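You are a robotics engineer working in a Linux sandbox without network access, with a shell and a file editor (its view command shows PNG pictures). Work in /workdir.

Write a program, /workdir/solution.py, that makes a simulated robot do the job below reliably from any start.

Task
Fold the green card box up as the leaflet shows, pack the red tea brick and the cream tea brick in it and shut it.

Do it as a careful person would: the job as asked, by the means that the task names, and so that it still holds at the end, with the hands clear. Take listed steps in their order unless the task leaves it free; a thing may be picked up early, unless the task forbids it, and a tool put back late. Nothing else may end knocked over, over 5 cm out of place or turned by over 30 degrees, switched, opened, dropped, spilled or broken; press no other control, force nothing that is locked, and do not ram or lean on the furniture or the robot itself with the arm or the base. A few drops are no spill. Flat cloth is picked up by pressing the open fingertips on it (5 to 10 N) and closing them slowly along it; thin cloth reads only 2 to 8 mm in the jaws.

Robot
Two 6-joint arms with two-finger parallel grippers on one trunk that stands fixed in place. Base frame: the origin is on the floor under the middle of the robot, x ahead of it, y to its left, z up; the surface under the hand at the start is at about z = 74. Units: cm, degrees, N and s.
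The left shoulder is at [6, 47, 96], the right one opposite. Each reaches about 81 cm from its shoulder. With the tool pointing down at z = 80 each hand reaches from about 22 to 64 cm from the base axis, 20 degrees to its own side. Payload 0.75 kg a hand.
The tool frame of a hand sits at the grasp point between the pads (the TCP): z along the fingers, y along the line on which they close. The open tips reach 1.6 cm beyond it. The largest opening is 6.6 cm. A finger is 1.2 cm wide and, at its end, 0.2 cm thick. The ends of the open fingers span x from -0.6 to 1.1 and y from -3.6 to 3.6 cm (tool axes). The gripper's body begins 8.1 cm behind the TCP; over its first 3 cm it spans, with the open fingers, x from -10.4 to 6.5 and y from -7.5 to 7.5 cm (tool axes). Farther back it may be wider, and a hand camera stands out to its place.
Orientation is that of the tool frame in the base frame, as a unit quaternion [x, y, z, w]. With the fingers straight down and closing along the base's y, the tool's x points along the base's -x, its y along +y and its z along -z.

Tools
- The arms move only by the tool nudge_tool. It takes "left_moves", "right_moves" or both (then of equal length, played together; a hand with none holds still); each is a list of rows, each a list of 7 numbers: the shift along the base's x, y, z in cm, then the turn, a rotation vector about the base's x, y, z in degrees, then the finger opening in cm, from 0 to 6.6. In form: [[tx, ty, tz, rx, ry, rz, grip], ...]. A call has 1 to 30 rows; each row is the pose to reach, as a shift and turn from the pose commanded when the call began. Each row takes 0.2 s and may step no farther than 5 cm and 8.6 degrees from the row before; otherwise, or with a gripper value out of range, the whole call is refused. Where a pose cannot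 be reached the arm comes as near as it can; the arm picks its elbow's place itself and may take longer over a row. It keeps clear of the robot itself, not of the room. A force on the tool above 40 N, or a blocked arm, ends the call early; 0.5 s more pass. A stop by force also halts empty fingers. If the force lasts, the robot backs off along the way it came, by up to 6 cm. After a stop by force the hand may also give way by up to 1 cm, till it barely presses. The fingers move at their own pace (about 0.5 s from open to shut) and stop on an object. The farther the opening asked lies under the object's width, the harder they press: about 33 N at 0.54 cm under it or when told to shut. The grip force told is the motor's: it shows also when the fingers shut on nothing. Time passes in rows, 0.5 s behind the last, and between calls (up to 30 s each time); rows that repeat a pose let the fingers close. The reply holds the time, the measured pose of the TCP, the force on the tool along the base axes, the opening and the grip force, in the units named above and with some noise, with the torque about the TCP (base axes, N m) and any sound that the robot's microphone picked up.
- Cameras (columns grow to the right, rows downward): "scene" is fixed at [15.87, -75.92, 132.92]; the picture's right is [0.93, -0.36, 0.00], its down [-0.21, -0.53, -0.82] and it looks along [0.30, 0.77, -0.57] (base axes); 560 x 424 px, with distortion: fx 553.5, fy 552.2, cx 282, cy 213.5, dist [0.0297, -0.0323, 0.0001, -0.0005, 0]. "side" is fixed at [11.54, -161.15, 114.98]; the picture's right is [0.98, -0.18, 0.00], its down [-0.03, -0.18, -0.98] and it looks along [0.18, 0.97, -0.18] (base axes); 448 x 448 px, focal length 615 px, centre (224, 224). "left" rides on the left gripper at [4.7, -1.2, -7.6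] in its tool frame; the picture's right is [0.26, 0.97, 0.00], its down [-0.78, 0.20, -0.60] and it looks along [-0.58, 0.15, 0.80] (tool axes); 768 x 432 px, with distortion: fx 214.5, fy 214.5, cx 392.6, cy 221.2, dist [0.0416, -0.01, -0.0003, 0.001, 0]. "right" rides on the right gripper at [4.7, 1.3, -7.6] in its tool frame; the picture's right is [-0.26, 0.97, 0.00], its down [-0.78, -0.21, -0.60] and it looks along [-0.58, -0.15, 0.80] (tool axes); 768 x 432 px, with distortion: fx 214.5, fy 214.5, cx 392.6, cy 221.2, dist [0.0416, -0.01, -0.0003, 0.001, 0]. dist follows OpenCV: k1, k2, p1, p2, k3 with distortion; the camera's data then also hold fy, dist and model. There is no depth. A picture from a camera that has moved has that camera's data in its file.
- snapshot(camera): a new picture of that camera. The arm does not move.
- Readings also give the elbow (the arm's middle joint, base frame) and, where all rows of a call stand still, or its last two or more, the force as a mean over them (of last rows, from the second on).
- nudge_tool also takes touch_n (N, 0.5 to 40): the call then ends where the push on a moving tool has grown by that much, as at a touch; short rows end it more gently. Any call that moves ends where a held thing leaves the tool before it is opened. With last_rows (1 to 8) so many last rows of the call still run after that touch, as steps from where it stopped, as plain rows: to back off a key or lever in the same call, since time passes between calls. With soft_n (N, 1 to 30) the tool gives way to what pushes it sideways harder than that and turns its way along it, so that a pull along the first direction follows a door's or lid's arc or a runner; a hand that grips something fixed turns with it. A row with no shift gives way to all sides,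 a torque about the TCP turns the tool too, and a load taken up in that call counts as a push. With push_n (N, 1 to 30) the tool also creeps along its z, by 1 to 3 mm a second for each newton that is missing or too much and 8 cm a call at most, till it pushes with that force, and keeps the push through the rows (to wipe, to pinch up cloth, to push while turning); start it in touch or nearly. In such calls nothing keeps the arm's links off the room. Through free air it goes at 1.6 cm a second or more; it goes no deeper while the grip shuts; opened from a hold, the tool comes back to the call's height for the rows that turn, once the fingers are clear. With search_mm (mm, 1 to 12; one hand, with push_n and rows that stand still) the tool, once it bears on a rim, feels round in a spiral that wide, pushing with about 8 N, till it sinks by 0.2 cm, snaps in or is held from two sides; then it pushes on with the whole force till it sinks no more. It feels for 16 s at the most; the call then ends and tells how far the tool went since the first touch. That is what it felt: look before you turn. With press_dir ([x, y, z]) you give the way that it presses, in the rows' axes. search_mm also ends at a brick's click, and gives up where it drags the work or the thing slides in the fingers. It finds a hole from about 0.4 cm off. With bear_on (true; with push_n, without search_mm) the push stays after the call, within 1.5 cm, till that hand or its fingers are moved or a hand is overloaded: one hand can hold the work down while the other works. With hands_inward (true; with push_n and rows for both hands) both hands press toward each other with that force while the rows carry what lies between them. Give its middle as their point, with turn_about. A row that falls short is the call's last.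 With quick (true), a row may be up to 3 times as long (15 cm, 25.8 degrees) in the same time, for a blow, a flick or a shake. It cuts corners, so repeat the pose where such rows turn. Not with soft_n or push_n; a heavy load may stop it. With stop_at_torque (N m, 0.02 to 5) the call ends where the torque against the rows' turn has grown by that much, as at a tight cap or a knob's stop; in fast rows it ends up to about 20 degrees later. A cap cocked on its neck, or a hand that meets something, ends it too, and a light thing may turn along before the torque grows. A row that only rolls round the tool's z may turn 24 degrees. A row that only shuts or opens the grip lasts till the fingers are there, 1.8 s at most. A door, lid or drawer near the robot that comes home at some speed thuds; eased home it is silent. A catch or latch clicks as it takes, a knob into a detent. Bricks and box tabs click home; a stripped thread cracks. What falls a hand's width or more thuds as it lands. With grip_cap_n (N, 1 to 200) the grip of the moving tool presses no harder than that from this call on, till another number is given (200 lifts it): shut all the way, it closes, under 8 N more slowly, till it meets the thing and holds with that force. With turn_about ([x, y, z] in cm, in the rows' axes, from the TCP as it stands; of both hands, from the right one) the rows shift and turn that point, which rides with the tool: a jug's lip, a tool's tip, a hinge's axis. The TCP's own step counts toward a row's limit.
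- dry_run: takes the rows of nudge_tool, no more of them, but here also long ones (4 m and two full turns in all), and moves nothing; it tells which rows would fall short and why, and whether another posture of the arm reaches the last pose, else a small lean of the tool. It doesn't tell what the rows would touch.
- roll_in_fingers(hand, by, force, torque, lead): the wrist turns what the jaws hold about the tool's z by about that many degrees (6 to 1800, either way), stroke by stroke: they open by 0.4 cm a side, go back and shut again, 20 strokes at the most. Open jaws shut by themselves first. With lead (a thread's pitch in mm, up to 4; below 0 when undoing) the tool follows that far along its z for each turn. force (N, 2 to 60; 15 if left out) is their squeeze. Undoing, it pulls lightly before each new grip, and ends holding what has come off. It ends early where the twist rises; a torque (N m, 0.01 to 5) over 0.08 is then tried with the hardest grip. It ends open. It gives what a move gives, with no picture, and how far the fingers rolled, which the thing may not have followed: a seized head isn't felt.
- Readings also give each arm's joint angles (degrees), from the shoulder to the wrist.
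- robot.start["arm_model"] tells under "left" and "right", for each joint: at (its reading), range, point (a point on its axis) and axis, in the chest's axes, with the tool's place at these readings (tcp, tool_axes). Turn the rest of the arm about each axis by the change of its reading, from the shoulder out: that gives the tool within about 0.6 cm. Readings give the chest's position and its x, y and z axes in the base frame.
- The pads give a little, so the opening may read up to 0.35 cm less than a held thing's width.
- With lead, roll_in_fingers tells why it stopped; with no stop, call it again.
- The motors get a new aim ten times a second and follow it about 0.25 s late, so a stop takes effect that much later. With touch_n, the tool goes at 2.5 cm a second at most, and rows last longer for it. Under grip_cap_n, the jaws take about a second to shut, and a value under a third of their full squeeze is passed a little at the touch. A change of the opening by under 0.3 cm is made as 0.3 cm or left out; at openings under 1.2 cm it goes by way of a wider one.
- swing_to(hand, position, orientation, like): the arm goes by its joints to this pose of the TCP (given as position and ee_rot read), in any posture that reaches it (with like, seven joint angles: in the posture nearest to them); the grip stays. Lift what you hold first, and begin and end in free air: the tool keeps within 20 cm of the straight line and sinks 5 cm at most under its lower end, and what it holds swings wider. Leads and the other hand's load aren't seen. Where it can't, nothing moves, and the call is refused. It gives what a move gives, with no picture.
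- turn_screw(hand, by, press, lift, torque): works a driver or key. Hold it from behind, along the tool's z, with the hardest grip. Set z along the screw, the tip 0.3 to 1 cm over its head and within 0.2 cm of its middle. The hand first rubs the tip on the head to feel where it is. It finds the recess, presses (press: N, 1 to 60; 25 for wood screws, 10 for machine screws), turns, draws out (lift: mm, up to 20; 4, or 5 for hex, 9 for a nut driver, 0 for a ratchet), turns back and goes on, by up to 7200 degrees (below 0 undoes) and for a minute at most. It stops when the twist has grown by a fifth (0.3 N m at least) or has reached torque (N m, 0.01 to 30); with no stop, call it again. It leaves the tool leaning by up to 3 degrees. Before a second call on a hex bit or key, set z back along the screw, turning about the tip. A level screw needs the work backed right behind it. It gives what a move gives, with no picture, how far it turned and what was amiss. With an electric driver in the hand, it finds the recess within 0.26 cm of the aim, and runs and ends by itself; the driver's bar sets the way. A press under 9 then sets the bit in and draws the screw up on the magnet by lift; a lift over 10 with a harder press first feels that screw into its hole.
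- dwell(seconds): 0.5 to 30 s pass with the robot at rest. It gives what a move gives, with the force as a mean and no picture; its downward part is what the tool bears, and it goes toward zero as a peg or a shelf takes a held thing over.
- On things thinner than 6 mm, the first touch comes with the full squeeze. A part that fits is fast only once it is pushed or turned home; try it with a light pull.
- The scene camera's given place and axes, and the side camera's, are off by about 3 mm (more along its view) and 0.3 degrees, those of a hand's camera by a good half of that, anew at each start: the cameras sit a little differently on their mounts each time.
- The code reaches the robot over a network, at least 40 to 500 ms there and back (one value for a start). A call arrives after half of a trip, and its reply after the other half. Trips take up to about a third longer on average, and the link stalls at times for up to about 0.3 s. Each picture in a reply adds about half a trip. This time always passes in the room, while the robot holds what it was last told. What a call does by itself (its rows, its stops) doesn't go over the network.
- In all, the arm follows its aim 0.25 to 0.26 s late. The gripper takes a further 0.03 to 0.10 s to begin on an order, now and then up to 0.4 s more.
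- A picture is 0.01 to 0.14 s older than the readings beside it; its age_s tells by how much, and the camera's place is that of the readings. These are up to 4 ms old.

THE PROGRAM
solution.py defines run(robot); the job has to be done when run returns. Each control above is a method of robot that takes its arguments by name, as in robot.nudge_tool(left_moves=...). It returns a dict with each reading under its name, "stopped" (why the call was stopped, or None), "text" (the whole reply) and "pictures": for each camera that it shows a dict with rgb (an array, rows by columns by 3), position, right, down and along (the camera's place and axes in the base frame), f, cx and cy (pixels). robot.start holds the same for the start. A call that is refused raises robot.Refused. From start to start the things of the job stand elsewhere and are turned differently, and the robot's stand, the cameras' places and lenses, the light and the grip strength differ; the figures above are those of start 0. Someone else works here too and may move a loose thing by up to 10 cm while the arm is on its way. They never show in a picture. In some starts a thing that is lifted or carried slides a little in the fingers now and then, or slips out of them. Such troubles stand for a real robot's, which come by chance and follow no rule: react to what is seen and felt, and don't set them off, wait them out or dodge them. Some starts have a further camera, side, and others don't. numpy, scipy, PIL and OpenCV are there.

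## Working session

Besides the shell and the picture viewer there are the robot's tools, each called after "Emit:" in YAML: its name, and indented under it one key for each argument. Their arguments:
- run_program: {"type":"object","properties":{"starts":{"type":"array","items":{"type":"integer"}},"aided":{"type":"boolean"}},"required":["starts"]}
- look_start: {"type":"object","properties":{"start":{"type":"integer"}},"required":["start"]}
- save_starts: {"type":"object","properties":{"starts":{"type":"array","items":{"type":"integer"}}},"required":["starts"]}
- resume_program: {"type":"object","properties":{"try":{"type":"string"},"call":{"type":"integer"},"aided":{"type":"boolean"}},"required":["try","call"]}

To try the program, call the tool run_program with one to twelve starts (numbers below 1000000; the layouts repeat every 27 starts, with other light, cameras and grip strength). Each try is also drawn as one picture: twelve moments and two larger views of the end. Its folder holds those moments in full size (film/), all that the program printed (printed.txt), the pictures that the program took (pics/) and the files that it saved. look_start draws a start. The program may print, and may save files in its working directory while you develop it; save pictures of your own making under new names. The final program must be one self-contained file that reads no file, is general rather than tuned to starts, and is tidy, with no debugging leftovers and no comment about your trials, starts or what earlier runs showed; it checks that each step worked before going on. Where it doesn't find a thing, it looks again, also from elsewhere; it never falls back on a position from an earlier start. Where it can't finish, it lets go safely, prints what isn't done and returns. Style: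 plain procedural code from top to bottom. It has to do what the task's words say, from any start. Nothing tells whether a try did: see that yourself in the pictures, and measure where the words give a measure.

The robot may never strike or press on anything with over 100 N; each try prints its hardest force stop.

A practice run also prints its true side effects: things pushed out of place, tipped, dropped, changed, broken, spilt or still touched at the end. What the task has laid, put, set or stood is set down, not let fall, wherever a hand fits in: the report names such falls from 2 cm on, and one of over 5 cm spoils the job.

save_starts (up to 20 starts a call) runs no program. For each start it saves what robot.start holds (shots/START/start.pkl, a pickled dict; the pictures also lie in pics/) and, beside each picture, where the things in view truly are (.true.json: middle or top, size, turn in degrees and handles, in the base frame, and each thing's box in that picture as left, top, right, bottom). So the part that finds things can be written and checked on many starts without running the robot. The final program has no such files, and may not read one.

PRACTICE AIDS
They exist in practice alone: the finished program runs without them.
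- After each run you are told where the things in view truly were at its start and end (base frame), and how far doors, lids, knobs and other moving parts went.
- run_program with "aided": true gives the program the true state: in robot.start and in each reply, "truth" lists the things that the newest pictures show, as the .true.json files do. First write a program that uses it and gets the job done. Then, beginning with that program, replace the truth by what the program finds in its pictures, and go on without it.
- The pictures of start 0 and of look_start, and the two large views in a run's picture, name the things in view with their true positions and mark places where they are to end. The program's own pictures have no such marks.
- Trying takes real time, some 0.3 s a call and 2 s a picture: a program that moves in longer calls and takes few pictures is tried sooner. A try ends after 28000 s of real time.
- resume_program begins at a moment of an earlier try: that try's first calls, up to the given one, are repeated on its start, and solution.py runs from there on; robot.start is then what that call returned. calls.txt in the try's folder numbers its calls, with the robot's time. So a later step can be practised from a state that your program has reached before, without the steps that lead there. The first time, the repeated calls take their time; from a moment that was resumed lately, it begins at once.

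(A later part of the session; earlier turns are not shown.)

```bash
cd /workdir && cat src/50_moves.py src/70_front.py
```

```text
# ---------------------------------------------------------------- getting about and looking

EYE, SIGHT = np.array([4.7, 0.0, -7.6]), np.array([-0.34, 0.0, 0.94])  # a hand's camera and its clearest view
DETOURS = ((0, 0), (4, 0), (9, 2), (15, 5), (6, 12), (14, 22))  # up, and back toward the shoulder


def own_way(hand, p):
    """The azimuth from a hand's shoulder to a place."""
    d = p - ARM[hand]['shoulder']
    return np.arctan2(d[1], d[0]) / RAD


def travel(hand, p, M, grip):
    """Goes through free air by the joints, with a detour where the straight way is tighter than its ends."""
    card, start, goal, best = raised_card(), aimed(hand), (p, M, grip), (-np.inf, None)
    enough = np.minimum(np.minimum(gaps(hand, start, card), gaps(hand, goal, card)), 1.5) - 0.3
    for detours in sorted(itertools.product(DETOURS, DETOURS), key=np.sum):
        stops = [joints(hand, p + EZ * up - heading(own_way(hand, p)) * back, M)
                 for (p, M, _), (up, back) in zip((start, start, goal, goal), ((0, 0), *detours, (0, 0)))]
        stops[0], stops[1:3] = ARM[hand]['aim'] + X[OFFSET[hand]], np.clip(stops[1:3], JOINT_LOW, JOINT_HIGH)
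        path = [q for a, b in zip(stops, stops[1:])
                for q in np.linspace(a, b, 1 + int(np.ceil((np.abs(b - a) / [3, 3, 4, 7, 7, 8]).max())))[1:]] or stops[-1:]
        grips = np.linspace(start[2], grip, len(path) + 1)[1:]
        spare = np.inf
        for q, width in zip(path, grips):
            spare = min(spare, (gaps(hand, (*chain(hand, q)[:2], width), card) - enough).min())
            if spare < best[0]:
                break
        else:
            best = spare, list(zip(path, grips))
        if best[0] >= 0:
            break
    if best[0] < 0: print(f'tight travel {hand} {best[0]:.1f}')  # dev
    ARM[hand]['trim'] = np.zeros(6)
    run_joints(hand, best[1], push=(0, 0, 0))
    recall_command(hand)


def park(hand):
    """Takes a hand up and to its own side, out of the way."""
    p = np.array([30, 32 if hand == 'left' else -32, TABLE + 27])
    pose = p, leaning(own_way(hand, p), 0), 6.6
    if not is_at(hand, pose):
        travel(hand, *pose)


def let_go(hand):
    """Stops pushing, opens the fingers a little and draws them back into free air."""
    p, M, grip = aimed(hand)
    if gaps(hand, (p, M, grip), raised_card())[4:].min() < 0:
        go(hand, grip=min(opening(hand) + 1.2, 6.6), push=(0, 0, 0), grip_cap_n=200)
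        shift(hand, EZ * 2 - M[:, 2] * 5)


def viewpoints(hand, target, distance=22):
    """Poses from which a hand's camera sees a place, each from another side."""
    card = raised_card()
    for skew, roll, usual in ((0, 0, 0), (-25, 80, 20), (25, -80, 20), (0, 150, 20), (0, -150, 20)):
        for tilt, far in sorted(itertools.product(range(-20, 46, 5), (0, 4, 9)),
                                key=lambda way: abs(way[0] - usual) + 3 * way[1]):
            M = leaning(own_way(hand, target) + skew, tilt, roll)
            pose = target - M @ (EYE + SIGHT * (distance + far)), M, 6.6
            if margin(hand, [pose]) > 3 and gaps(hand, pose, card).min() > 1:
                yield pose
                break


def expect(angles, spread=25):
    """Notes at about which angles some creases should now be."""
    for name in angles:
        k = ANGLE[name]
        X[k], COV[k], COV[:, k] = angles[name], 0, 0
        COV[k, k] = spread ** 2


def unknown():
    return [name for name in ANGLE if COV[ANGLE[name], ANGLE[name]] > 6 ** 2]


def springy():
    """The creases that are bent and free to move."""
    return {name for name in ANGLE if X[ANGLE[name]] > 3} - NOW['locked']


def look(hand, here=True):
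    """Finds the box and the creases in doubt with a hand's camera: from where it is, then from other sides."""
    doubt(slice(0, 3), (0.4, 0.4, 1.2))
    doubt(OFFSET[hand], 0.1)
    doubt([ANGLE[name] for name in springy()], 1.5)
    middles = [on_panel(name, np.mean(PANELS[name][3], 0))[0] for name in unknown()]
    doubted, seen = set(), False
    for pose in itertools.chain([None] * here, viewpoints(hand, np.mean(middles or [at(0, 0, 0)], 0))):
        if pose:
            travel(hand, *pose)
        found = update(take(hand), *((14, 45) if pose else (4, 9)))
        report(hand, found)  # dev
        if found:
            unmet = {name for name in springy() - doubted for part in NOW['unmet'] if hangs_on(part, name)}
            expect({name: X[ANGLE[name]] for name in unmet}, 15)
            doubted, seen = doubted | unmet, True
            if not unknown():
                return
    if not seen:
        expect({name: X[ANGLE[name]] for name in springy()}, 10)
        find_box(overview())
        report(hand, True)  # dev


def is_at(hand, pose):
    p, M, _ = aimed(hand)
    return np.linalg.norm(p - pose[0]) < 1.5 and np.linalg.norm(turn_of(M @ pose[1].T)) < 5


def approach(hand, pose_for):
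    """Goes to a pose that is given by the box's place, and checks that place from there."""
    if not is_at(hand, pose_for()):
        travel(hand, *pose_for())
        before = X[:3].copy()
        look(hand)
        if apart(X[:3], before) > 3:
            raise Jam('the box has been moved')
    if not is_at(hand, pose_for()):
        travel(hand, *pose_for())


def till(done, step, tries, what):
    """Repeats a step till it has worked; after a move that ended early, and half way, the hands let go and look anew."""
    for attempt in range(tries):
        if done():
            return
        try:
            if attempt == tries // 2 + 1:
                look_anew()
            if not done():
                step()
        except Jam as jam:
            print('JAM', NOW['robot'].n, what)  # dev
            print(f'Looking again: {jam}.')
            look_anew()
    if not done():
        raise GiveUp(what)


def look_anew():
    back_off()
    look('left', False)
    find_bricks()


def back_off():
    """Both hands let go and get clear."""
    for move in (let_go, park):
        for hand in HANDS:
            with contextlib.suppress(Jam):
                move(hand)


def overview():
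    """Pictures of the whole table, from both hands and from the fixed camera."""
    views = []
    park('right')
    for hand, side in zip(HANDS, (-1, 1)):
        for azimuth in (62 * side, 40 * side):
            travel(hand, ARM[hand]['shoulder'] + heading(azimuth) * 36 + EZ * 6, leaning(azimuth, 10), 6.6)
            views.append(take(hand))
        park(hand)
    return [take('scene')] + views


def survey():
    """Finds the card, the table's edge, the leaflet and the bricks, and learns how far off the arms' readings are."""
    views = overview()
    for view in views[1:]:
        sight_fingertips(view)
    X[:3] = USUAL
    find_box(views)
    for view in views:
        doubt(slice(0, 3), 0.3)
        update(view)
    for hand in HANDS[::-1]:
        map_table(views)
        find_leaflet(views)
        for pose in itertools.islice(viewpoints(hand, at(-4, 0, 0)), 3):
            travel(hand, *pose)
            update(take(hand), 14, 45)
            report(hand, True)  # dev
        park(hand)
    for colour in ('red', 'cream'):
        seek_brick(colour, views)
# ---------------------------------------------------------------- the double front wall

WALL = ('front', 'top', 'inner')
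LOCKED = {'front': 89.5, 'top': 83, 'inner': 97, 'side+': 89, 'side-': 89, 'front ear+': 90, 'front ear-': 90}
# the three angles to go through while creasing the top of the wall, each with the push along the front wall
HEM = (((55, 8, 7), 8), ((57, 12, 10), 15), ((58, 16, 12), 15), ((59, 20, 12), 15), ((59, 25, 12), 15), ((57, 32, 11), 15),
       ((51, 43, 11), 15), ((40, 60, 11), 14), ((6, 106, 10), 8), ((8, 60, 5), 0))


def wall_angles():
    return np.array([X[ANGLE[name]] for name in WALL])


def on_edge(style, angle, back=0.0):
    """Tool pose with the outer fingertip against the front panel's edge, the panel raised as a whole to an angle."""
    M = across(toward(1, 0, 0), -21, style)
    cos, sin = ray(angle) * (8.83 + back)
    return at(6.92 + cos, 0, sin + corner(style)) - M @ tip_of(style[0], 5), M, 5.0


def on_inner_wall(style, angles, grip, back=0.0):
    """Tool pose with the fingers on either face of the inner wall."""
    place = on_panel('inner', (13.7 + corner(style), 0), dict(zip(WALL, angles)))[0]
    M = across(toward(1, 0, 0), max(sum(angles), 36) - 90, style)
    return place - M @ TIP - across(toward(1, 0, 0), sum(angles) - 90, (1, 0))[:, 2] * back, M, grip


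def behind_wall(style, angle, back=0.0):
    """Tool pose with the open jaws round the front panel, the outer finger behind the front wall."""
    M = across(toward(1, 0, 0), -30, style)
    cos, sin = ray(max(angle, 55))
    apex = on_panel('front', (11.4, 0), dict(front=angle))[0]
    tip = apex + toward(sin, 0, -cos) * CARD / 2 - toward(cos, 0, sin) * 1.5 + toward(back, 0, 0)
    tip += toward(cos, 0, sin) / sin * max(TABLE + 0.25 - tip[2], 0)
    return tip + EZ * corner(style) - M @ tip_of(style[0], 6.6), M, 6.6


def compass(style, u, h):
    """Tool pose with the inner fingertip at a place and the outer one, lower down, behind the upright front wall."""
    span, drop = 7.15 - u, max(h - np.interp(h, (1.9, 3.0, 4.8, 7.0), (1.3, 1.6, 2.7, 3.5)), 0)
    grip, M = np.hypot(span, drop), across(toward(1, 0, 0), -np.arctan2(drop, span) / RAD, style)
    return at(u, 0, h + corner(style)) - M @ tip_of(-style[0], grip), M, grip


def rolling(style, curl):
    """The same with the inner fingertip on the inner wall, which is curled over by an angle."""
    inner = np.interp(curl, (65, 90, 140, 160, 180), (21, 42, 48, 80, 105))
    u, h = np.array([6.92, 4.24]) + ray(90 + curl - inner) * 0.68 + ray(90 + curl) * 3.0 + ray(curl) * CARD / 2
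    return compass(style, u, h)


def clamping(style, grip, lean=0.0, height=1.6):
    """Tool pose with the fingers on either side of the double wall."""
    M = across(toward(1, 0, 0), lean, style)
    return at(6.58, 0, height + corner(style)) - M @ TIP, M, grip


def front_way(style):
    """The main poses that making the front wall goes through."""
    return [on_edge(style, 0), on_edge(style, 62, -1.2), on_inner_wall(style, (22, 0, 0), 0, 3.5),
            on_inner_wall(style, (22, 0, 0), 0), on_inner_wall(style, HEM[-2][0], 0), behind_wall(style, 9),
            compass(style, 3.0, 8.6), clamping(style, 0, 18)]


def plan_front():
    """The room the right hand has to make the front wall, its style, and two poses for the left to hold the card."""
    landing = at(17.5, 0, 0)[None]
    spare, style = best_style('right', front_way)
    spare = min(spare + 0.5, on_table(landing)[0], gap_to_things(landing) - 1)
    if spare < 0:
        return spare, None, None, None
    far = plan_pin('left', [(-9, 2), (-9, 5)], [on_inner_wall(style, HEM[-3][0], 0)])
    near = plan_pin('left', [(-1.5, 4), (-3, 4)], [on_edge(style, 62, -1.2), behind_wall(style, 88), rolling(style, 75)])
    return min(spare, far[0] + 0.5, near[0] + 0.5), style, far[1], near[1]


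def lift_edge(style, low, goal):
    """Presses a fingertip against the edge of the front panel and raises it slowly from one angle to another."""
    hand, down = 'right', int(low == 0)
    go(hand, *on_edge(style, low, 0.9), push=-EZ * 4 * down)
    go(hand, *on_edge(style, low), push=toward(-13, 0, -4 * down))
    go(hand, push=toward(-13, 0, -down))
    follow(hand, [on_edge(style, angle) for angle in np.arange(low + 1, goal + 0.5, 1.0)], push=toward(-12, 0, 0.5))


def lift_front(style):
    """Carries the front panel up and over. A flat one is first held up a little, till the fingertip fits under it."""
    hand, low = 'right', max(X[ANGLE['front']] - 9, 0)
    approach(hand, lambda: drawn_back(on_edge(style, low, 0.9), 0, 6))
    go(hand, *drawn_back(on_edge(style, low, 0.9), 0, 0.8))
    settle(hand)
    ARM[hand]['spot'] = tip_of(style[0], 5)
    expect({'front': 20}, 10)
    if low == 0:
        lift_edge(style, 0, 7)
        NOW['robot'].dwell(seconds=15)
        note(hand, 'held', 'inner')  # dev
        go(hand, *on_edge(style, 2, 1.5), push=(0, 0, 0))
    lift_edge(style, low, 18)
    follow(hand, [on_edge(style, angle, np.interp(angle, (25, 62), (0, -1.2))) for angle in np.linspace(25, 62, 8)],
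           push=toward(-3, 0, 0), pace=1.0)
    note(hand, 'lift', 'inner')  # dev
    go(hand, *on_edge(style, 35, 2), push=(0, 0, 0))


def hem(style):
    """Pinches the inner wall and bends it over, pushing along the front wall so that the wall's top takes the crease."""
    hand = 'right'
    approach(hand, lambda: on_inner_wall(style, wall_angles(), 2.0, 3.5))
    angles = wall_angles()
    go(hand, *on_inner_wall(style, angles, 2.0, 3.5))
    settle(hand, 0.2)
    go(hand, *on_inner_wall(style, angles, 2.0))
    go(hand, grip=0)
    ARM[hand]['spot'] = TIP + EZ * 2
    expect({'front': 40, 'top': 20}, 15)
    holding_back, worst = 0, 0
    for goal, force in HEM:
        cos, sin = ray(goal[0] + 7)
        outward = toward(sin, 0, -cos)
        follow(hand, [on_inner_wall(style, step, 0) for step in np.linspace(angles, goal, 6)[1:]],
               push=toward(-cos, 0, -sin) * force + outward * holding_back * force / 15, spin=6)
        angles, ahead = goal, (aimed(hand)[0] - tool(hand)[0]) @ outward
        holding_back, worst = np.clip(holding_back + 3 * (ahead - np.clip(ahead, -0.6, 0.2)), -3, 7), max(worst, ahead)
        note(hand, f'hem {goal} ahead {ahead:.2f} hold {holding_back:.1f}', 'inner' if goal[1] in (20, 32, 60, 106) else None)  # dev
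    expect({'inner': 4}, 5)
    if worst < 2.5:
        expect({'top': 54}, 12)
        expect({'front': 12}, 5)
    go(hand, grip=2.4)
    go(hand, *on_inner_wall(style, angles, 2.4, 4))


def crease_front():
    """Lifts the front panel off the table or, once it is off, creases the top of the wall."""
    arrange(lambda: plan_front()[0], USUAL, 2)
    _, style, far, near = plan_front()
    pose_for, step = (near, lift_front) if X[ANGLE['front']] < 14 else (far, hem)
    park('right')
    pin('left', pose_for, 18)
    step(style)
    unpin('left')
    look('right')


def raise_front(style):
    """Pushes the front wall upright from behind and brings the other finger over the inner wall."""
    hand, rest = 'right', X[ANGLE['front']]
    approach(hand, lambda: drawn_back(behind_wall(style, rest, 1.0), 8))
    go(hand, *drawn_back(behind_wall(style, rest, 1.0), 0, 0.3))
    settle(hand, 0.2)
    ARM[hand]['spot'] = tip_of(style[0], 6.6)
    expect({'front': 60, 'inner': 40})
    go(hand, *behind_wall(style, rest), push=toward(-3, 0, 0))
    for start, goal in itertools.pairwise(np.linspace(rest, 87, 4)):
        cos, sin = ray(goal)
        follow(hand, [behind_wall(style, angle) for angle in np.linspace(start, goal, 4)[1:]],
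               push=toward(-5 * sin - 2 * cos, 0, 3 * cos), pace=0.8, rest=0)
    note(hand, 'raised', 'inner')  # dev
    ARM[hand]['spot'] = TIP
    follow(hand, [compass(style, 2.0, 8.0), compass(style, 3.0, 8.6)], pace=0.8, push=toward(-3, 0, 0))


def roll_over(style):
    """Curls the inner wall over the ears with one fingertip; half way the left hand makes room."""
    hand, curl = 'right', 65
    follow(hand, [compass(style, 3.8, 7.0)], pace=0.4)
    for goal, (u, h) in ((95, (-1, -6)), (115, (0, -10)), (130, (0, -8)), (150, (0, -4)), (172, (0, -3))):
        follow(hand, [rolling(style, step) for step in np.linspace(curl, goal, 4)[1:]], push=toward(u, 0, h), pace=0.4)
        curl = goal
        for force in (13, 17, 21):
            if goal == 130 and fingertip(hand, -style[0])[2] > TABLE + 3.3:
                go(hand, push=-EZ * force)
        if goal in (95, 130, 172): note(hand, f'roll {goal} tip {local(fingertip(hand,-style[0]))}', 'inner')  # dev
        if goal == 95:
            unpin('left')
            shift('left', toward(-8, 0, 3))
    if fingertip(hand, -style[0])[2] > TABLE + 3:
        raise Jam('the inner wall does not go down')


def latch(style):
    """Squeezes the double wall and strokes the inner one down till the tabs click. Gives the wall's thickness."""
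    hand = 'right'
    for squeeze in (16, 22, 200, 13, 19):
        go(hand, *clamping(style, 1.7, -3, 2.4), push=(0, 0, 0))
        go(hand, grip=0, grip_cap_n=squeeze, rest=3)
        note(hand, f'squeeze {squeeze} g {opening(hand)} clicks {NOW["clicks"]}', 'inner')  # dev
        thickness = opening(hand)
        if thickness < 0.3:
            raise Jam('the double wall is not between the fingers')
        if NOW['clicks'] < 2:
            go(hand, *clamping(style, 0, 0, 2.2), push=-EZ * 14, rest=0)
            go(hand, *clamping(style, 0, 18, 1.2), push=-EZ * 19, spin=3)
            note(hand, f'stroke g {opening(hand)} clicks {NOW["clicks"]}', 'inner')  # dev
        go(hand, grip=1.7, grip_cap_n=200, push=(0, 0, 0))
        if NOW['clicks'] >= 2:
            break
    go(hand, grip=3.5)
    go(hand, *clamping(style, 3.5, 0, 8))
    return thickness


def stays_up():
    """Whether the front wall stands upright by itself, as it does only with its tabs in their slots."""
    expect({'front': 75, 'top': 75}, 14)
    expect({'inner': 80})
    look('right')
    return X[ANGLE['front']] > 85 and 'front' not in unknown()


def make_front():
    """Raises the front wall and rolls its top and inner wall over the ears."""
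    arrange(lambda: plan_front()[0], USUAL, 3)
    _, style, _, near = plan_front()
    if X[ANGLE['front']] < 75:
        pin('left', near, 18)
        raise_front(style)
        roll_over(style)
    else:
        approach('right', lambda: clamping(style, 5, 0, 7.5))
        go('right', *clamping(style, 5, 0, 2.4))
    flat = latch(style) < 4 * CARD
    park('left')
    doubt(slice(0, 3), (0.7, 0.7, 2))
    if NOW['clicks'] >= 2 or (stays_up() and flat):
        expect(LOCKED, 0.1)
        NOW['locked'] = set(LOCKED)
        look('right')


def fold_front():
    till(lambda: X[ANGLE['top']] > 40, crease_front, 10, 'the top of the front wall is not creased')
    NOW['clicks'] = 0
    till(lambda: NOW['locked'], make_front, 4, 'the front wall is not locked')
```

```bash
cd /workdir && cat src/40_see.py src/42_find.py
```

```text
# ---------------------------------------------------------------- seeing

# the outline of a fingertip in tool axes, from the inner face of the finger
FINGERTIP = np.array([(1.2, 0.75, 0.0), (0.9, 0.0, 1.6), (-0.13, 0.0, 1.6), (-0.58, 0.1, 0.0)])


def take(name):
    picture = NOW['robot'].snapshot(camera=name)['pictures'][name]
    return make_view(name, picture)


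def make_view(name, picture):
    """A picture with its camera's data and with the arms' readings."""
    left, _, right = np.linalg.svd(np.column_stack([picture['right'], picture['down'], picture['along']]))
    smooth = cv2.GaussianBlur(picture['rgb'].astype('f4'), (0, 0), 0.7)
    green = (smooth[..., 1] - 0.5 * (smooth[..., 0] + smooth[..., 2])) / (smooth[..., 1] + 12)
    view = dict(name=name, rgb=picture['rgb'], green=green, place=np.array(picture['position'], float),
                axes=left @ right, focal=np.array([picture['f'], picture.get('fy', picture['f'])]),
                middle=np.array([picture['cx'], picture['cy']]), dist=picture.get('dist', np.zeros(5)),
                joints={hand: read_joints(hand) for hand in HANDS}, opening=NOW['reply'].get(name + '_grip_width'))
    view['hidden'] = robot_mask(view)
    return view


def camera_pose(view, state):
    """The camera's true place and axes, and how it moves with each unknown (turn in rad, shift at the origin)."""
    name, place, M = view['name'], view['place'], view['axes']
    moves = np.zeros((6, len(state)))
    if name in HANDS:
        p0, M0 = chain(name, view['joints'][name])[:2]
        p1, M1, axis, point = chain(name, view['joints'][name] + state[OFFSET[name]])
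        place, M = p1 + M1 @ M0.T @ (place - p0), M1 @ M0.T @ M
        moves[:, OFFSET[name]] = np.vstack([axis.T, np.cross(point, axis).T]) * RAD
    mount = state[MOUNT[name]]
    moves[:, MOUNT[name]] = np.block([[np.zeros((3, 3)), M * RAD], [M, np.cross(place, M.T).T * RAD]])
    if len(state) > len(X):
        moves[:, len(X):] = moves[:, MOUNT[name]]
        mount = mount + state[len(X):]
    return place + M @ mount[:3], M @ turn(mount[3:]), moves


def project(view, camera, points):
    """The pixels at which some points show."""
    d = (points - camera[0]) @ camera[1]
    x, y = d[..., 0] / np.maximum(d[..., 2], 1e-3), d[..., 1] / np.maximum(d[..., 2], 1e-3)
    k1, k2, p1, p2, k3 = view['dist']
    r2 = np.minimum(x * x + y * y, 4.6)
    bulge = 1 + k1 * r2 + k2 * r2 ** 2 + k3 * r2 ** 3
    return view['middle'] + view['focal'] * np.stack([x * bulge + 2 * p1 * x * y + p2 * (r2 + 2 * x * x),
                                                      y * bulge + p1 * (r2 + 2 * y * y) + 2 * p2 * x * y], -1)


def block(xs, ys, zs):
    return [(x, y, z) for x in xs for y in ys for z in zs]


def hand_hulls(grip):
    """Corners of convex pieces that hold the fingers and the gripper's body, in tool axes."""
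    hulls = []
    for side in (1, -1):
        cuts = [block(xs, side * (grip / 2 + np.array(ys)), [z]) for z, xs, ys in (
            (1.5, (-0.15, 1.05), (-0.08, 0.15)), (-4.0, (-1.3, 2.3), (0.15, 2.2)),
            (-5.2, (-1.5, 3.05), (0.15, 2.6)), (-8.3, (-1.6, 3.05), (0.2, 2.7)))]
        hulls += [cuts[0] + cuts[1], cuts[1] + cuts[2] + cuts[3]]
    hulls += [block((-3.0, 3.0), (-7.5, 7.5), (-8.1, -11.0)), block((-3.0, 3.0), (-4.0, 4.0), (-11.0, -20.0)),
              block((-10.4, -3.0), (-2.5, 2.5), (-8.6, -14.5)), block((3.0, 6.5), (-2.8, 2.8), (-7.4, -12.0))]
    return [np.array(hull) for hull in hulls]


def robot_mask(view):
    """Where the robot's own parts may be in the picture."""
    camera, hulls = camera_pose(view, X), [np.array(block((-15, PLATE[0]), (-58, 58), (78, PLATE[1])))]
    for hand in HANDS:
        p, M, _, point = chain(hand, view['joints'][hand] + X[OFFSET[hand]])
        pieces = [p + hull @ M.T for hull in hand_hulls(opening(hand))]
        cube = np.array(block(*[(-3.0, 3.0)] * 3))
        links = [np.vstack([a + cube, b + cube]) for a, b in (point[1:3], point[2:4])]
        hulls += pieces[:4] if hand == view['name'] else pieces + links
    mask = np.zeros(view['green'].shape, 'u1')
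    for hull in hulls:
        i, j = np.triu_indices(len(hull), 1)
        f = np.linspace(0, 1, 7)[:, None, None]
        points = (hull[i] * (1 - f) + hull[j] * f).reshape(-1, 3)
        points = points[(points - camera[0]) @ camera[1][:, 2] > 0.3]
        if len(points) > 2:
            cv2.fillConvexPoly(mask, cv2.convexHull(np.clip(project(view, camera, points), -3000, 3000).astype('i4')), 1)
    return cv2.dilate(mask, np.ones((9, 9), 'u1'))


def in_sight(view, camera, points):
    """Pixels of some points, and which of them lie in the picture clear of the robot."""
    pixels = project(view, camera, points)
    seen = ((points - camera[0]) @ camera[1][:, 2] > 1.5) & (pixels > 3).all(1)
    seen &= (pixels < np.array(view['green'].shape[::-1]) - 4).all(1)
    seen[seen] = view['hidden'][pixels[seen, 1].astype(int), pixels[seen, 0].astype(int)] == 0
    return pixels, seen


def edges_in_view(view, state, panels):
    """Where the green of some panels should end in a picture: panel, pixel, normal, and its change with each unknown."""
    camera, frames = camera_pose(view, state), panel_frames(state)
    points = outline_points(state)
    pixels, seen = in_sight(view, camera, points)
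    behind = camera[0] + (points - camera[0]) * (camera[0][2] - TABLE) / np.maximum(camera[0][2] - points[:, 2:], 0.1)
    index = np.flatnonzero(seen & panels[EDGE_PANEL] & (on_table(behind) > 0.5))
    panel, points, pixels = EDGE_PANEL[index], points[index], pixels[index]
    rays, course = points - camera[0], np.einsum('nij,nj->ni', frames[0][panel], EDGE_RUN[index])
    gradient = (project(view, camera, points[:, None] + 0.01 * np.eye(3)) - pixels[:, None]) / 0.01
    normal = np.einsum('ni,nij->nj', course, gradient)[:, ::-1] * [-1, 1]
    normal /= np.linalg.norm(normal, axis=1, keepdims=True) + 1e-9
    pull = np.einsum('nij,nj->ni', gradient, normal)
    pixel_aside = pull / (pull ** 2).sum(1, keepdims=True)
    far, green = (part.reshape(2, -1) for part in
                  cast(frames, camera[0], np.vstack([rays - 0.3 * pixel_aside, rays + 0.3 * pixel_aside])))
    way = green[0].astype(int) - green[1]
    seen = (way != 0) & (far.max(0) > 0.985)
    wide = 1.5 * (way[:, None] * pixel_aside)[seen]
    green = cast(frames, camera[0], np.vstack([rays[seen] - wide, rays[seen] + wide]))[1].reshape(2, -1)
    seen[seen] = green[0] & ~green[1]
    moves = -camera[2]
    moves[3:5, :2] = np.eye(2)
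    moves[:, 2] = np.r_[EZ, np.cross(frames[1][0], EZ)] * RAD
    for name, own, place in list(zip(NAMES, *frames))[1:]:
        axis = own @ [*PANELS[name][2], 0]
        moves[:, ANGLE[name]] = np.r_[axis, np.cross(place + own @ [*PANELS[name][1], 0], axis)] * RAD
    pull = (pull * way[:, None])[seen]
    change = np.hstack([np.cross(points[seen], pull), pull]) @ moves
    change[:, 3:17] *= MOVED_BY[panel[seen]]
    return panel[seen], pixels[seen], (normal * way[:, None])[seen], change


def find_edges(view, pixels, normal, reach):
    """How far along each normal the green ends, and whether it does so within reach."""
    step = 0.5 if reach.max() < 12 else 1.0
    k = round(1.5 / step)
    along = np.arange(-reach.max() - 2.5, reach.max() + 2.6, step)
    line = (pixels[:, None] + along[None, :, None] * normal[:, None]).astype('f4')
    green = cv2.remap(view['green'], line[..., 0], line[..., 1], cv2.INTER_LINEAR, borderMode=cv2.BORDER_REPLICATE)
    hidden = cv2.remap(view['hidden'], line[..., 0], line[..., 1], cv2.INTER_NEAREST, borderValue=1) > 0
    fall, along = green[:, :-2 * k] - green[:, 2 * k:], along[k:-k]
    fall[hidden[:, :-2 * k] | hidden[:, 2 * k:]] = 0
    peak = (fall >= np.roll(fall, 1, 1)) & (fall > np.roll(fall, -1, 1)) & (fall > 0.05) & (green[:, :-2 * k] > 0.075)
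    score = np.where(peak & (np.abs(along) <= reach[:, None]), np.minimum(fall, 0.125), 0)
    score *= np.exp(-0.7 * (along / reach[:, None]) ** 2)
    best, rows = np.clip(score.argmax(1), 1, len(along) - 2), np.arange(len(pixels))
    a, b, c = fall[rows, best - 1], fall[rows, best], fall[rows, best + 1]
    return along[best] + step * np.clip(0.5 * (a - c) / np.minimum(a - 2 * b + c, -1e-6), -0.5, 0.5), score[rows, best] > 0


def robust_step(change, offset, found, spread, weight, moved):
    """The step that explains the offsets best, heeding stray ones little, and how much is known after it."""
    step = np.zeros(len(weight))
    for _ in range(4):
        trust = found / (1 + ((offset - change @ step) / spread) ** 2) ** 2 / (2 * spread) ** 2
        info = change.T @ (trust[:, None] * change) + weight
        step = np.linalg.solve(info, change.T @ (trust * offset) - weight @ moved)
    return step, info


def fit(view, guess, panels, doubts):
    """Fits some panels' edges to a picture, seeking them as widely as the doubts ask.

    Gives the state, its covariance, and for each panel how many edge points were met and how many sought."""
    prior = np.r_[X, np.zeros(6)]
    cov = np.diag(np.r_[np.zeros(len(X)), [0.03] * 3, [0.08] * 3] ** 2)
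    cov[:len(X), :len(X)] = COV
    weight = np.linalg.inv(cov)
    state, info = np.r_[guess, np.zeros(6)], weight
    for share in (1, 0.6, 0.35, 0.2, 0.1, 0, 0):
        panel, pixels, normal, change = edges_in_view(view, state, panels)
        if len(panel) < 10:
            return guess, COV, np.zeros(len(NAMES)), np.ones(len(NAMES))
        known = change[:, :len(X)]
        reach = np.clip(2.2 * share * np.sqrt(((known @ doubts) * known).sum(1)), 3, 50)
        offset, found = find_edges(view, pixels, normal, reach)
        step, info = robust_step(change, offset, found, np.maximum(reach / 4, 0.6), weight, state - prior)
        state = state + step
    met = found & (np.abs(offset - change @ step) < 1.2)
    return (state[:len(X)], np.linalg.inv(info)[:len(X), :len(X)],
            np.bincount(panel[met], minlength=len(NAMES)), np.bincount(panel, minlength=len(NAMES)))


def scan(view, state, k, others):
    """The angle of the k-th crease that fits a picture best, while some other creases are in doubt too."""
    spread = np.sqrt(np.diag(COV)[3:17])
    angles = np.arange(max(X[3 + k] - 3 * spread[k], 0), min(X[3 + k] + 3 * spread[k], 125), 2.5)
    state, scores = state.copy(), []
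    for angle in angles:
        state[3 + k] = angle
        _, pixels, normal, change = edges_in_view(view, state, MOVED_BY[:, k])
        reach = np.minimum(2.5 + np.abs(change[:, 3 + k]) + np.abs(change[:, 3:17]) @ (spread * others), 30)
        offset, found = find_edges(view, pixels, normal, reach) if len(pixels) else (0, 0)
        scores.append(np.sum(found * (1.5 - (offset / reach) ** 2) - 0.5) - 2 * ((angle - X[3 + k]) / spread[k]) ** 2)
    return angles[np.argmax(scores)] if scores else X[3 + k]


def match(view, guess, doubts):
    """Fits the panels whose place is known well, and then finds the others, from the base outward."""
    loose = np.diag(COV)[3:17] > 6 ** 2
    scale = np.ones(len(X))
    scale[3:17][loose] = 5 / np.sqrt(np.diag(doubts)[3:17][loose])
    doubts = doubts * scale * scale[:, None]
    result = fit(view, guess, ~MOVED_BY[:, loose].any(1), doubts)
    if loose.any():
        state = result[0].copy()
        for k in np.flatnonzero(loose):
            loose[k] = False
            state[3 + k] = scan(view, state, k, loose)
        result = fit(view, state, np.ones(len(NAMES), bool), doubts * 0.5)
    return result


def merit(result):
    return 1.5 * result[2].sum() - 0.5 * result[3].sum()


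def accept(result):
    """Takes a fit over as what is known, if enough of its edges were met."""
    good = result[2].sum() > max(0.55 * result[3].sum(), 25)
    if good:
        X[:], COV[:] = result[0], (result[1] + result[1].T) / 2
        NOW['unmet'] = [name for name, met, sought in zip(NAMES, *result[2:]) if name != 'base' and met < 0.35 * sought - 4]
    NOW['fit'] = result[2], result[3]  # dev
    return good


def update(view, distance=0, angle=0):
    """Improves what is known by a picture, if the model fits it; if it fits badly, the box is also sought further off."""
    chance, spread, results = np.random.default_rng(0), np.linalg.cholesky(COV), []
    for k in range(8):
        guess = X + (spread @ chance.normal(size=len(X)) if k else 0)
        guess[3:17] = X[3:17]
        results.append(match(view, guess, COV))
        if results[-1][2].sum() > 0.8 * results[-1][3].sum():
            return accept(max(results, key=merit))
    return accept(max(results + (seek_box(view, distance, angle) if distance else []), key=merit))


def sight_fingertips(view):
    """Learns how a hand's camera sits on its mount from the outline of the open fingertips in a picture."""
    hand, mount = view['name'], MOUNT[view['name']]
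    dark = dict(green=0.5 - cv2.GaussianBlur(view['rgb'].mean(2).astype('f4'), (0, 0), 0.7) / 510, hidden=0 * view['hidden'])
    p, M = chain(hand, view['joints'][hand] + X[OFFSET[hand]])[:2]
    f = np.linspace(0.2, 0.8, 6)[:, None, None]
    corners = np.array([(FINGERTIP + EY * view['opening'] / 2) * [1, side, 1] for side in (1, -1)])
    points = p + np.vstack([ends[:-1] * (1 - f) + ends[1:] * f for ends in corners]).reshape(-1, 3) @ M.T
    course = np.vstack([np.diff(ends, axis=0) * side + 0 * f for ends, side in zip(corners, (1, -1))]).reshape(-1, 3) @ M.T
    state, weight = X.copy(), np.linalg.inv(COV)
    for reach in (12, 7, 4, 3):
        camera = camera_pose(view, state)
        pixels = project(view, camera, points)
        gradient = (project(view, camera, points[:, None] + 0.01 * np.eye(3)) - pixels[:, None]) / 0.01
        normal = np.einsum('ni,nij->nj', course, gradient)[:, ::-1] * [-1, 1]
        normal /= np.linalg.norm(normal, axis=1, keepdims=True)
        pull, change = np.einsum('nij,nj->ni', gradient, normal), np.zeros((len(points), len(X)))
        change[:, mount] = -np.hstack([np.cross(points, pull), pull]) @ camera[2][:, mount]
        offset, found = find_edges(dark, pixels, normal, np.full(len(points), float(reach)))
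        step, info = robust_step(change, offset, found, reach / 4, weight, state - X)
        state = state + step
    if (found & (np.abs(offset - change @ step) < 1)).mean() > 0.7:
        X[:], COV[:] = state, np.linalg.inv((info + info.T) / 2)


def doubt(index, by):
    """Allows for a change in part of the state."""
    index = np.arange(len(X))[index]
    COV[index, index] += np.square(by)


# ---------------------------------------------------------------- finding things on the table

CELL = 0.5


def level_cells(middle, half, height, cell=CELL):
    steps = np.arange(-half, half + cell / 2, cell)
    x, y = np.meshgrid(middle[0] + steps, middle[1] + steps)
    return np.stack([x, y, np.full_like(x, height)], -1)


def from_above(view, image, cells):
    """A picture laid onto level cells, and which of these it shows."""
    pixels, seen = in_sight(view, camera_pose(view, X), cells.reshape(-1, 3))
    pixels = pixels.reshape(*cells.shape[:2], 2).astype('f4')
    return cv2.remap(image, pixels[..., 0], pixels[..., 1], cv2.INTER_LINEAR), seen.reshape(cells.shape[:2])


def matches(image, cells, pattern, angles):
    """For each angle the best fit of a pattern, turned about its middle, to an image on cells: score, x, y, angle."""
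    half, rows = len(pattern) // 2, []
    for angle in angles:
        turned = cv2.warpAffine(pattern, cv2.getRotationMatrix2D((half, half), -float(angle), 1), pattern.shape)
        _, score, _, (column, row) = cv2.minMaxLoc(cv2.matchTemplate(image, turned, cv2.TM_CCORR))
        rows.append([score, *cells[row + half, column + half, :2], angle])
    return np.array(rows)


def seek_box(view, distance, angle):
    """Fits of the box to a picture where its outline is found, up to some distance and angle from where it should be."""
    eye, near, wide = camera_pose(view, X)[0], level_cells(X, 32, TABLE), level_cells(X, 32 + distance, TABLE)
    shape = np.isfinite(cast(panel_frames(X), eye, near.reshape(-1, 3) - eye)[0]).reshape(near.shape[:2]).astype('f4')
    green, seen = from_above(view, np.clip((view['green'] - 0.13) / 0.06, -1, 1) * (view['rgb'].max(2) > 45), wide)
    found = matches((green * seen).astype('f4'), wide, shape - cv2.GaussianBlur(shape, (0, 0), 3),
                    np.arange(-angle, angle, 3))
    peaks = found[found[:, 0] >= maximum_filter1d(found[:, 0], 9)]
    before, results = (X.copy(), COV.copy()), []
    COV[:3], COV[:, :3] = 0, 0
    doubt(slice(0, 3), (1.5, 1.5, 3))
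    for _, x, y, change in peaks[np.argsort(-peaks[:, 0])][:3]:
        X[:3] = x, y, wrap(before[0][2] + change)
        results.append(match(view, X, COV))
    X[:], COV[:] = before
    return results


def find_box(views):
    """Seeks the box all over the table."""
    if not any(accept(max(seek_box(view, 25, 180), key=merit)) for view in views):
        raise GiveUp('the box is not to be seen')


# the lettering in the middle of a brick's top, in cells of 1 mm
LETTERING = np.array([[cell == '#' for cell in row] for row in """
    .......................................................
    ...........##..........##....#......###....#...........
    ...........##........############..############........
    .......###########...###########....##..#######........
    .......###......##......######......#....###...........
    .......##.......##......######.....##..########........
    .......##.......##.....########....#########...........
    .......###########...####.##.####.######.###...........
    .......###########...############.###.#########........
    .......##.......##.....########....##.#.....##.........
    .......##.......##.....##.##.##....##.#....##..........
    .......##.......##....##..##.###...####..####..........
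    .......###########...##...##...#...###.....##..........
    .......###......##.......##.................#..........
    .......................................................
    .......................................................
    .......................................................
    .......................................................
    .......................................................
    ..............###.###....##..#.........................
    .########.###########...#######..##.......#####........
    .############..#..###....#..###..###......#####...###..
    .############..#..##.....#..##..####.....##.###..####..
    .#####.##.###..#..###....#..###.##.#.....#..###...###..
    ..................................................###..
    .......................................................""".split()])


@functools.cache
def brick_print(cell):
    """What a brick's top looks like: a frame and lettering on its ground."""
    x, y, _ = np.abs(level_cells((0, 0), 6, 0, 0.1)).transpose(2, 0, 1)
    ink = 0.7 * np.clip(1 - np.abs(np.maximum(x - 4.04, y - 1.72)) / 0.12, 0, 1)
    ink[47:73, 33:88] = LETTERING[::-1]
    picture = cv2.GaussianBlur((0.4 * ((x < 4.5) & (y < 2.2)) - ink).astype('f4'), (0, 0), 7 * cell)
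    picture = cv2.resize(picture, (round(12 / cell) + 1,) * 2)
    picture = picture - cv2.GaussianBlur(picture, (0, 0), 3)
    return picture / np.abs(picture).sum()


def find_brick(view, colour, middle, half, cell):
    """The place near some middle that looks most like a brick of a colour: score, x, y and angle."""
    rgb, cells = view['rgb'].astype('f4') + 20, level_cells(middle, half + 6, TABLE + BRICK[2], cell)
    red = rgb[..., 0] / rgb[..., 1]
    image, seen = from_above(view, np.log(red if colour == 'red' else rgb[..., 2]), cells)
    tint = cv2.blur(from_above(view, red, cells)[0], (round(2 / cell),) * 2)
    detail = cv2.GaussianBlur(image, (0, 0), 0.7) - cv2.GaussianBlur(image, (0, 0), 3)
    detail *= (seen & ((tint > 1.25) if colour == 'red' else (tint > 0.8) & (tint < 1.3))) / (
        cv2.GaussianBlur(np.abs(detail), (0, 0), 5) + 0.012)
    found = matches(detail, cells, brick_print(cell), np.arange(0, 360, 40 * cell))
    angle = found[found[:, 0].argmax(), 3]
    found = matches(detail, cells, brick_print(cell), angle + np.linspace(-30, 30, 7) * cell)
    return found[found[:, 0].argmax()]


def map_table(views):
    """Notes where the green floor was seen, and the near edge of the table, where the floor gives way to it."""
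    cells = level_cells((45, 0), 55, TABLE)
    count, light = np.zeros((2, *cells.shape[:2]), 'f4')
    for view in views:
        green, seen = from_above(view, view['green'], cells)
        seen &= (np.linalg.norm(cells - view['place'], axis=2) < 90) & (from_above(view, view['rgb'].max(2), cells)[0] > 45)
        eye = camera_pose(view, X)[0]
        card = np.isfinite(cast(panel_frames(X), eye, cells.reshape(-1, 3) - eye)[0]).reshape(seen.shape)
        seen = cv2.erode((seen & ~card).astype('u1'), np.ones((5, 5)))
        count, light = count + seen, light + seen * np.clip((0.12 - green) / 0.04, -1, 1)
    vote = light / np.maximum(count, 1)
    rise = [cv2.Sobel(vote, -1, *order) * cv2.erode((count > 0).astype('u1'), np.ones((3, 3))) for order in ((1, 0), (0, 1))]
    edges = []
    for azimuth in range(-80, 81):
        depth, normal = cells @ heading(azimuth), heading(azimuth)
        sums = np.bincount((depth[depth > 0] / CELL).astype(int), (rise[0] * normal[0] + rise[1] * normal[1])[depth > 0])
        sums = np.convolve(sums[:90], [1, 2, 2, 2, 1], 'same')
        edges.append((sums.max(), azimuth, (sums.argmax() + 0.5) * CELL))
    NOW['edge'] = max(edges)[1:]
    NOW['floor'] = cells[vote < -0.5, :2]


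def on_table(points):
    """How far some points lie beyond the table's near edge."""
    return points @ heading(NOW['edge'][0]) - NOW['edge'][1]


# the leaflet's green drawings, and white places between them: along its foot, and up its board
DRAWINGS = [(-15, 22.4), (-4.7, 23.1), (5.3, 23.1), (15.2, 23.1), (-15, 14.6), (-5, 14), (4.5, 13.8), (15.1, 14.5),
            (-10.2, 5.5), (10, 4.9)]
MARGINS = [(-10, 23), (0.3, 23), (10.2, 23), (-10, 14.5), (-0.2, 14), (9.8, 14), (-18, 5), (0, 5), (18, 5), (-10, 18.5)]
LEAFLET_LEAN, LEAFLET_SIZE = 28, np.array([21.0, 19.0, 26.5])


def find_leaflet(views):
    """Notes the middle of the leaflet's foot and the way it faces from."""
    along, up = np.array(DRAWINGS + MARGINS).T
    signs = np.repeat([1, -1], 10)
    greens = [cv2.GaussianBlur(np.clip(view['green'], 0.02, 0.15), (0, 0), 2) for view in views]
    best = (-np.inf, np.array([65, 15, TABLE]), NOW['edge'][0])
    for half, cell, angles in ((45, 1.5, np.arange(-32, 33, 4)), (2, 0.5, np.arange(-4, 5))):
        feet, middle = level_cells(best[1], half, TABLE, cell).reshape(-1, 3), best[2]
        for azimuth in middle + angles:
            board = heading(azimuth) * np.sin(LEAFLET_LEAN * RAD) + EZ * np.cos(LEAFLET_LEAN * RAD)
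            points = feet[:, None] + along[:, None] * heading(azimuth - 90) + up[:, None] * board
            score = np.zeros(len(feet))
            for view, green in zip(views, greens):
                values, seen = from_above(view, green, points)
                seen &= ((view['place'] - feet) @ np.cross(heading(azimuth - 90), board) > 8)[:, None]
                mean = (values * seen).sum(1, keepdims=True) / np.maximum(seen.sum(1, keepdims=True), 1)
                score += ((values - mean) * seen) @ signs
            best = max(best, (score.max(), feet[score.argmax()], azimuth), key=lambda row: row[0])
    NOW['leaflet'] = best[1:]
    NOW['score'] = best[0]  # dev


def gap_to_leaflet(points):
    """How far each of some points is from the leaflet and its stand."""
    foot, azimuth = NOW['leaflet']
    depth, along, height = np.moveaxis((points - foot) @ turn(EZ * azimuth), -1, 0)
    cos, sin = ray(LEAFLET_LEAN)
    return np.max([np.abs(along) - LEAFLET_SIZE[0], depth - LEAFLET_SIZE[1], height - LEAFLET_SIZE[2],
                   height * sin - depth * cos], axis=0)
```

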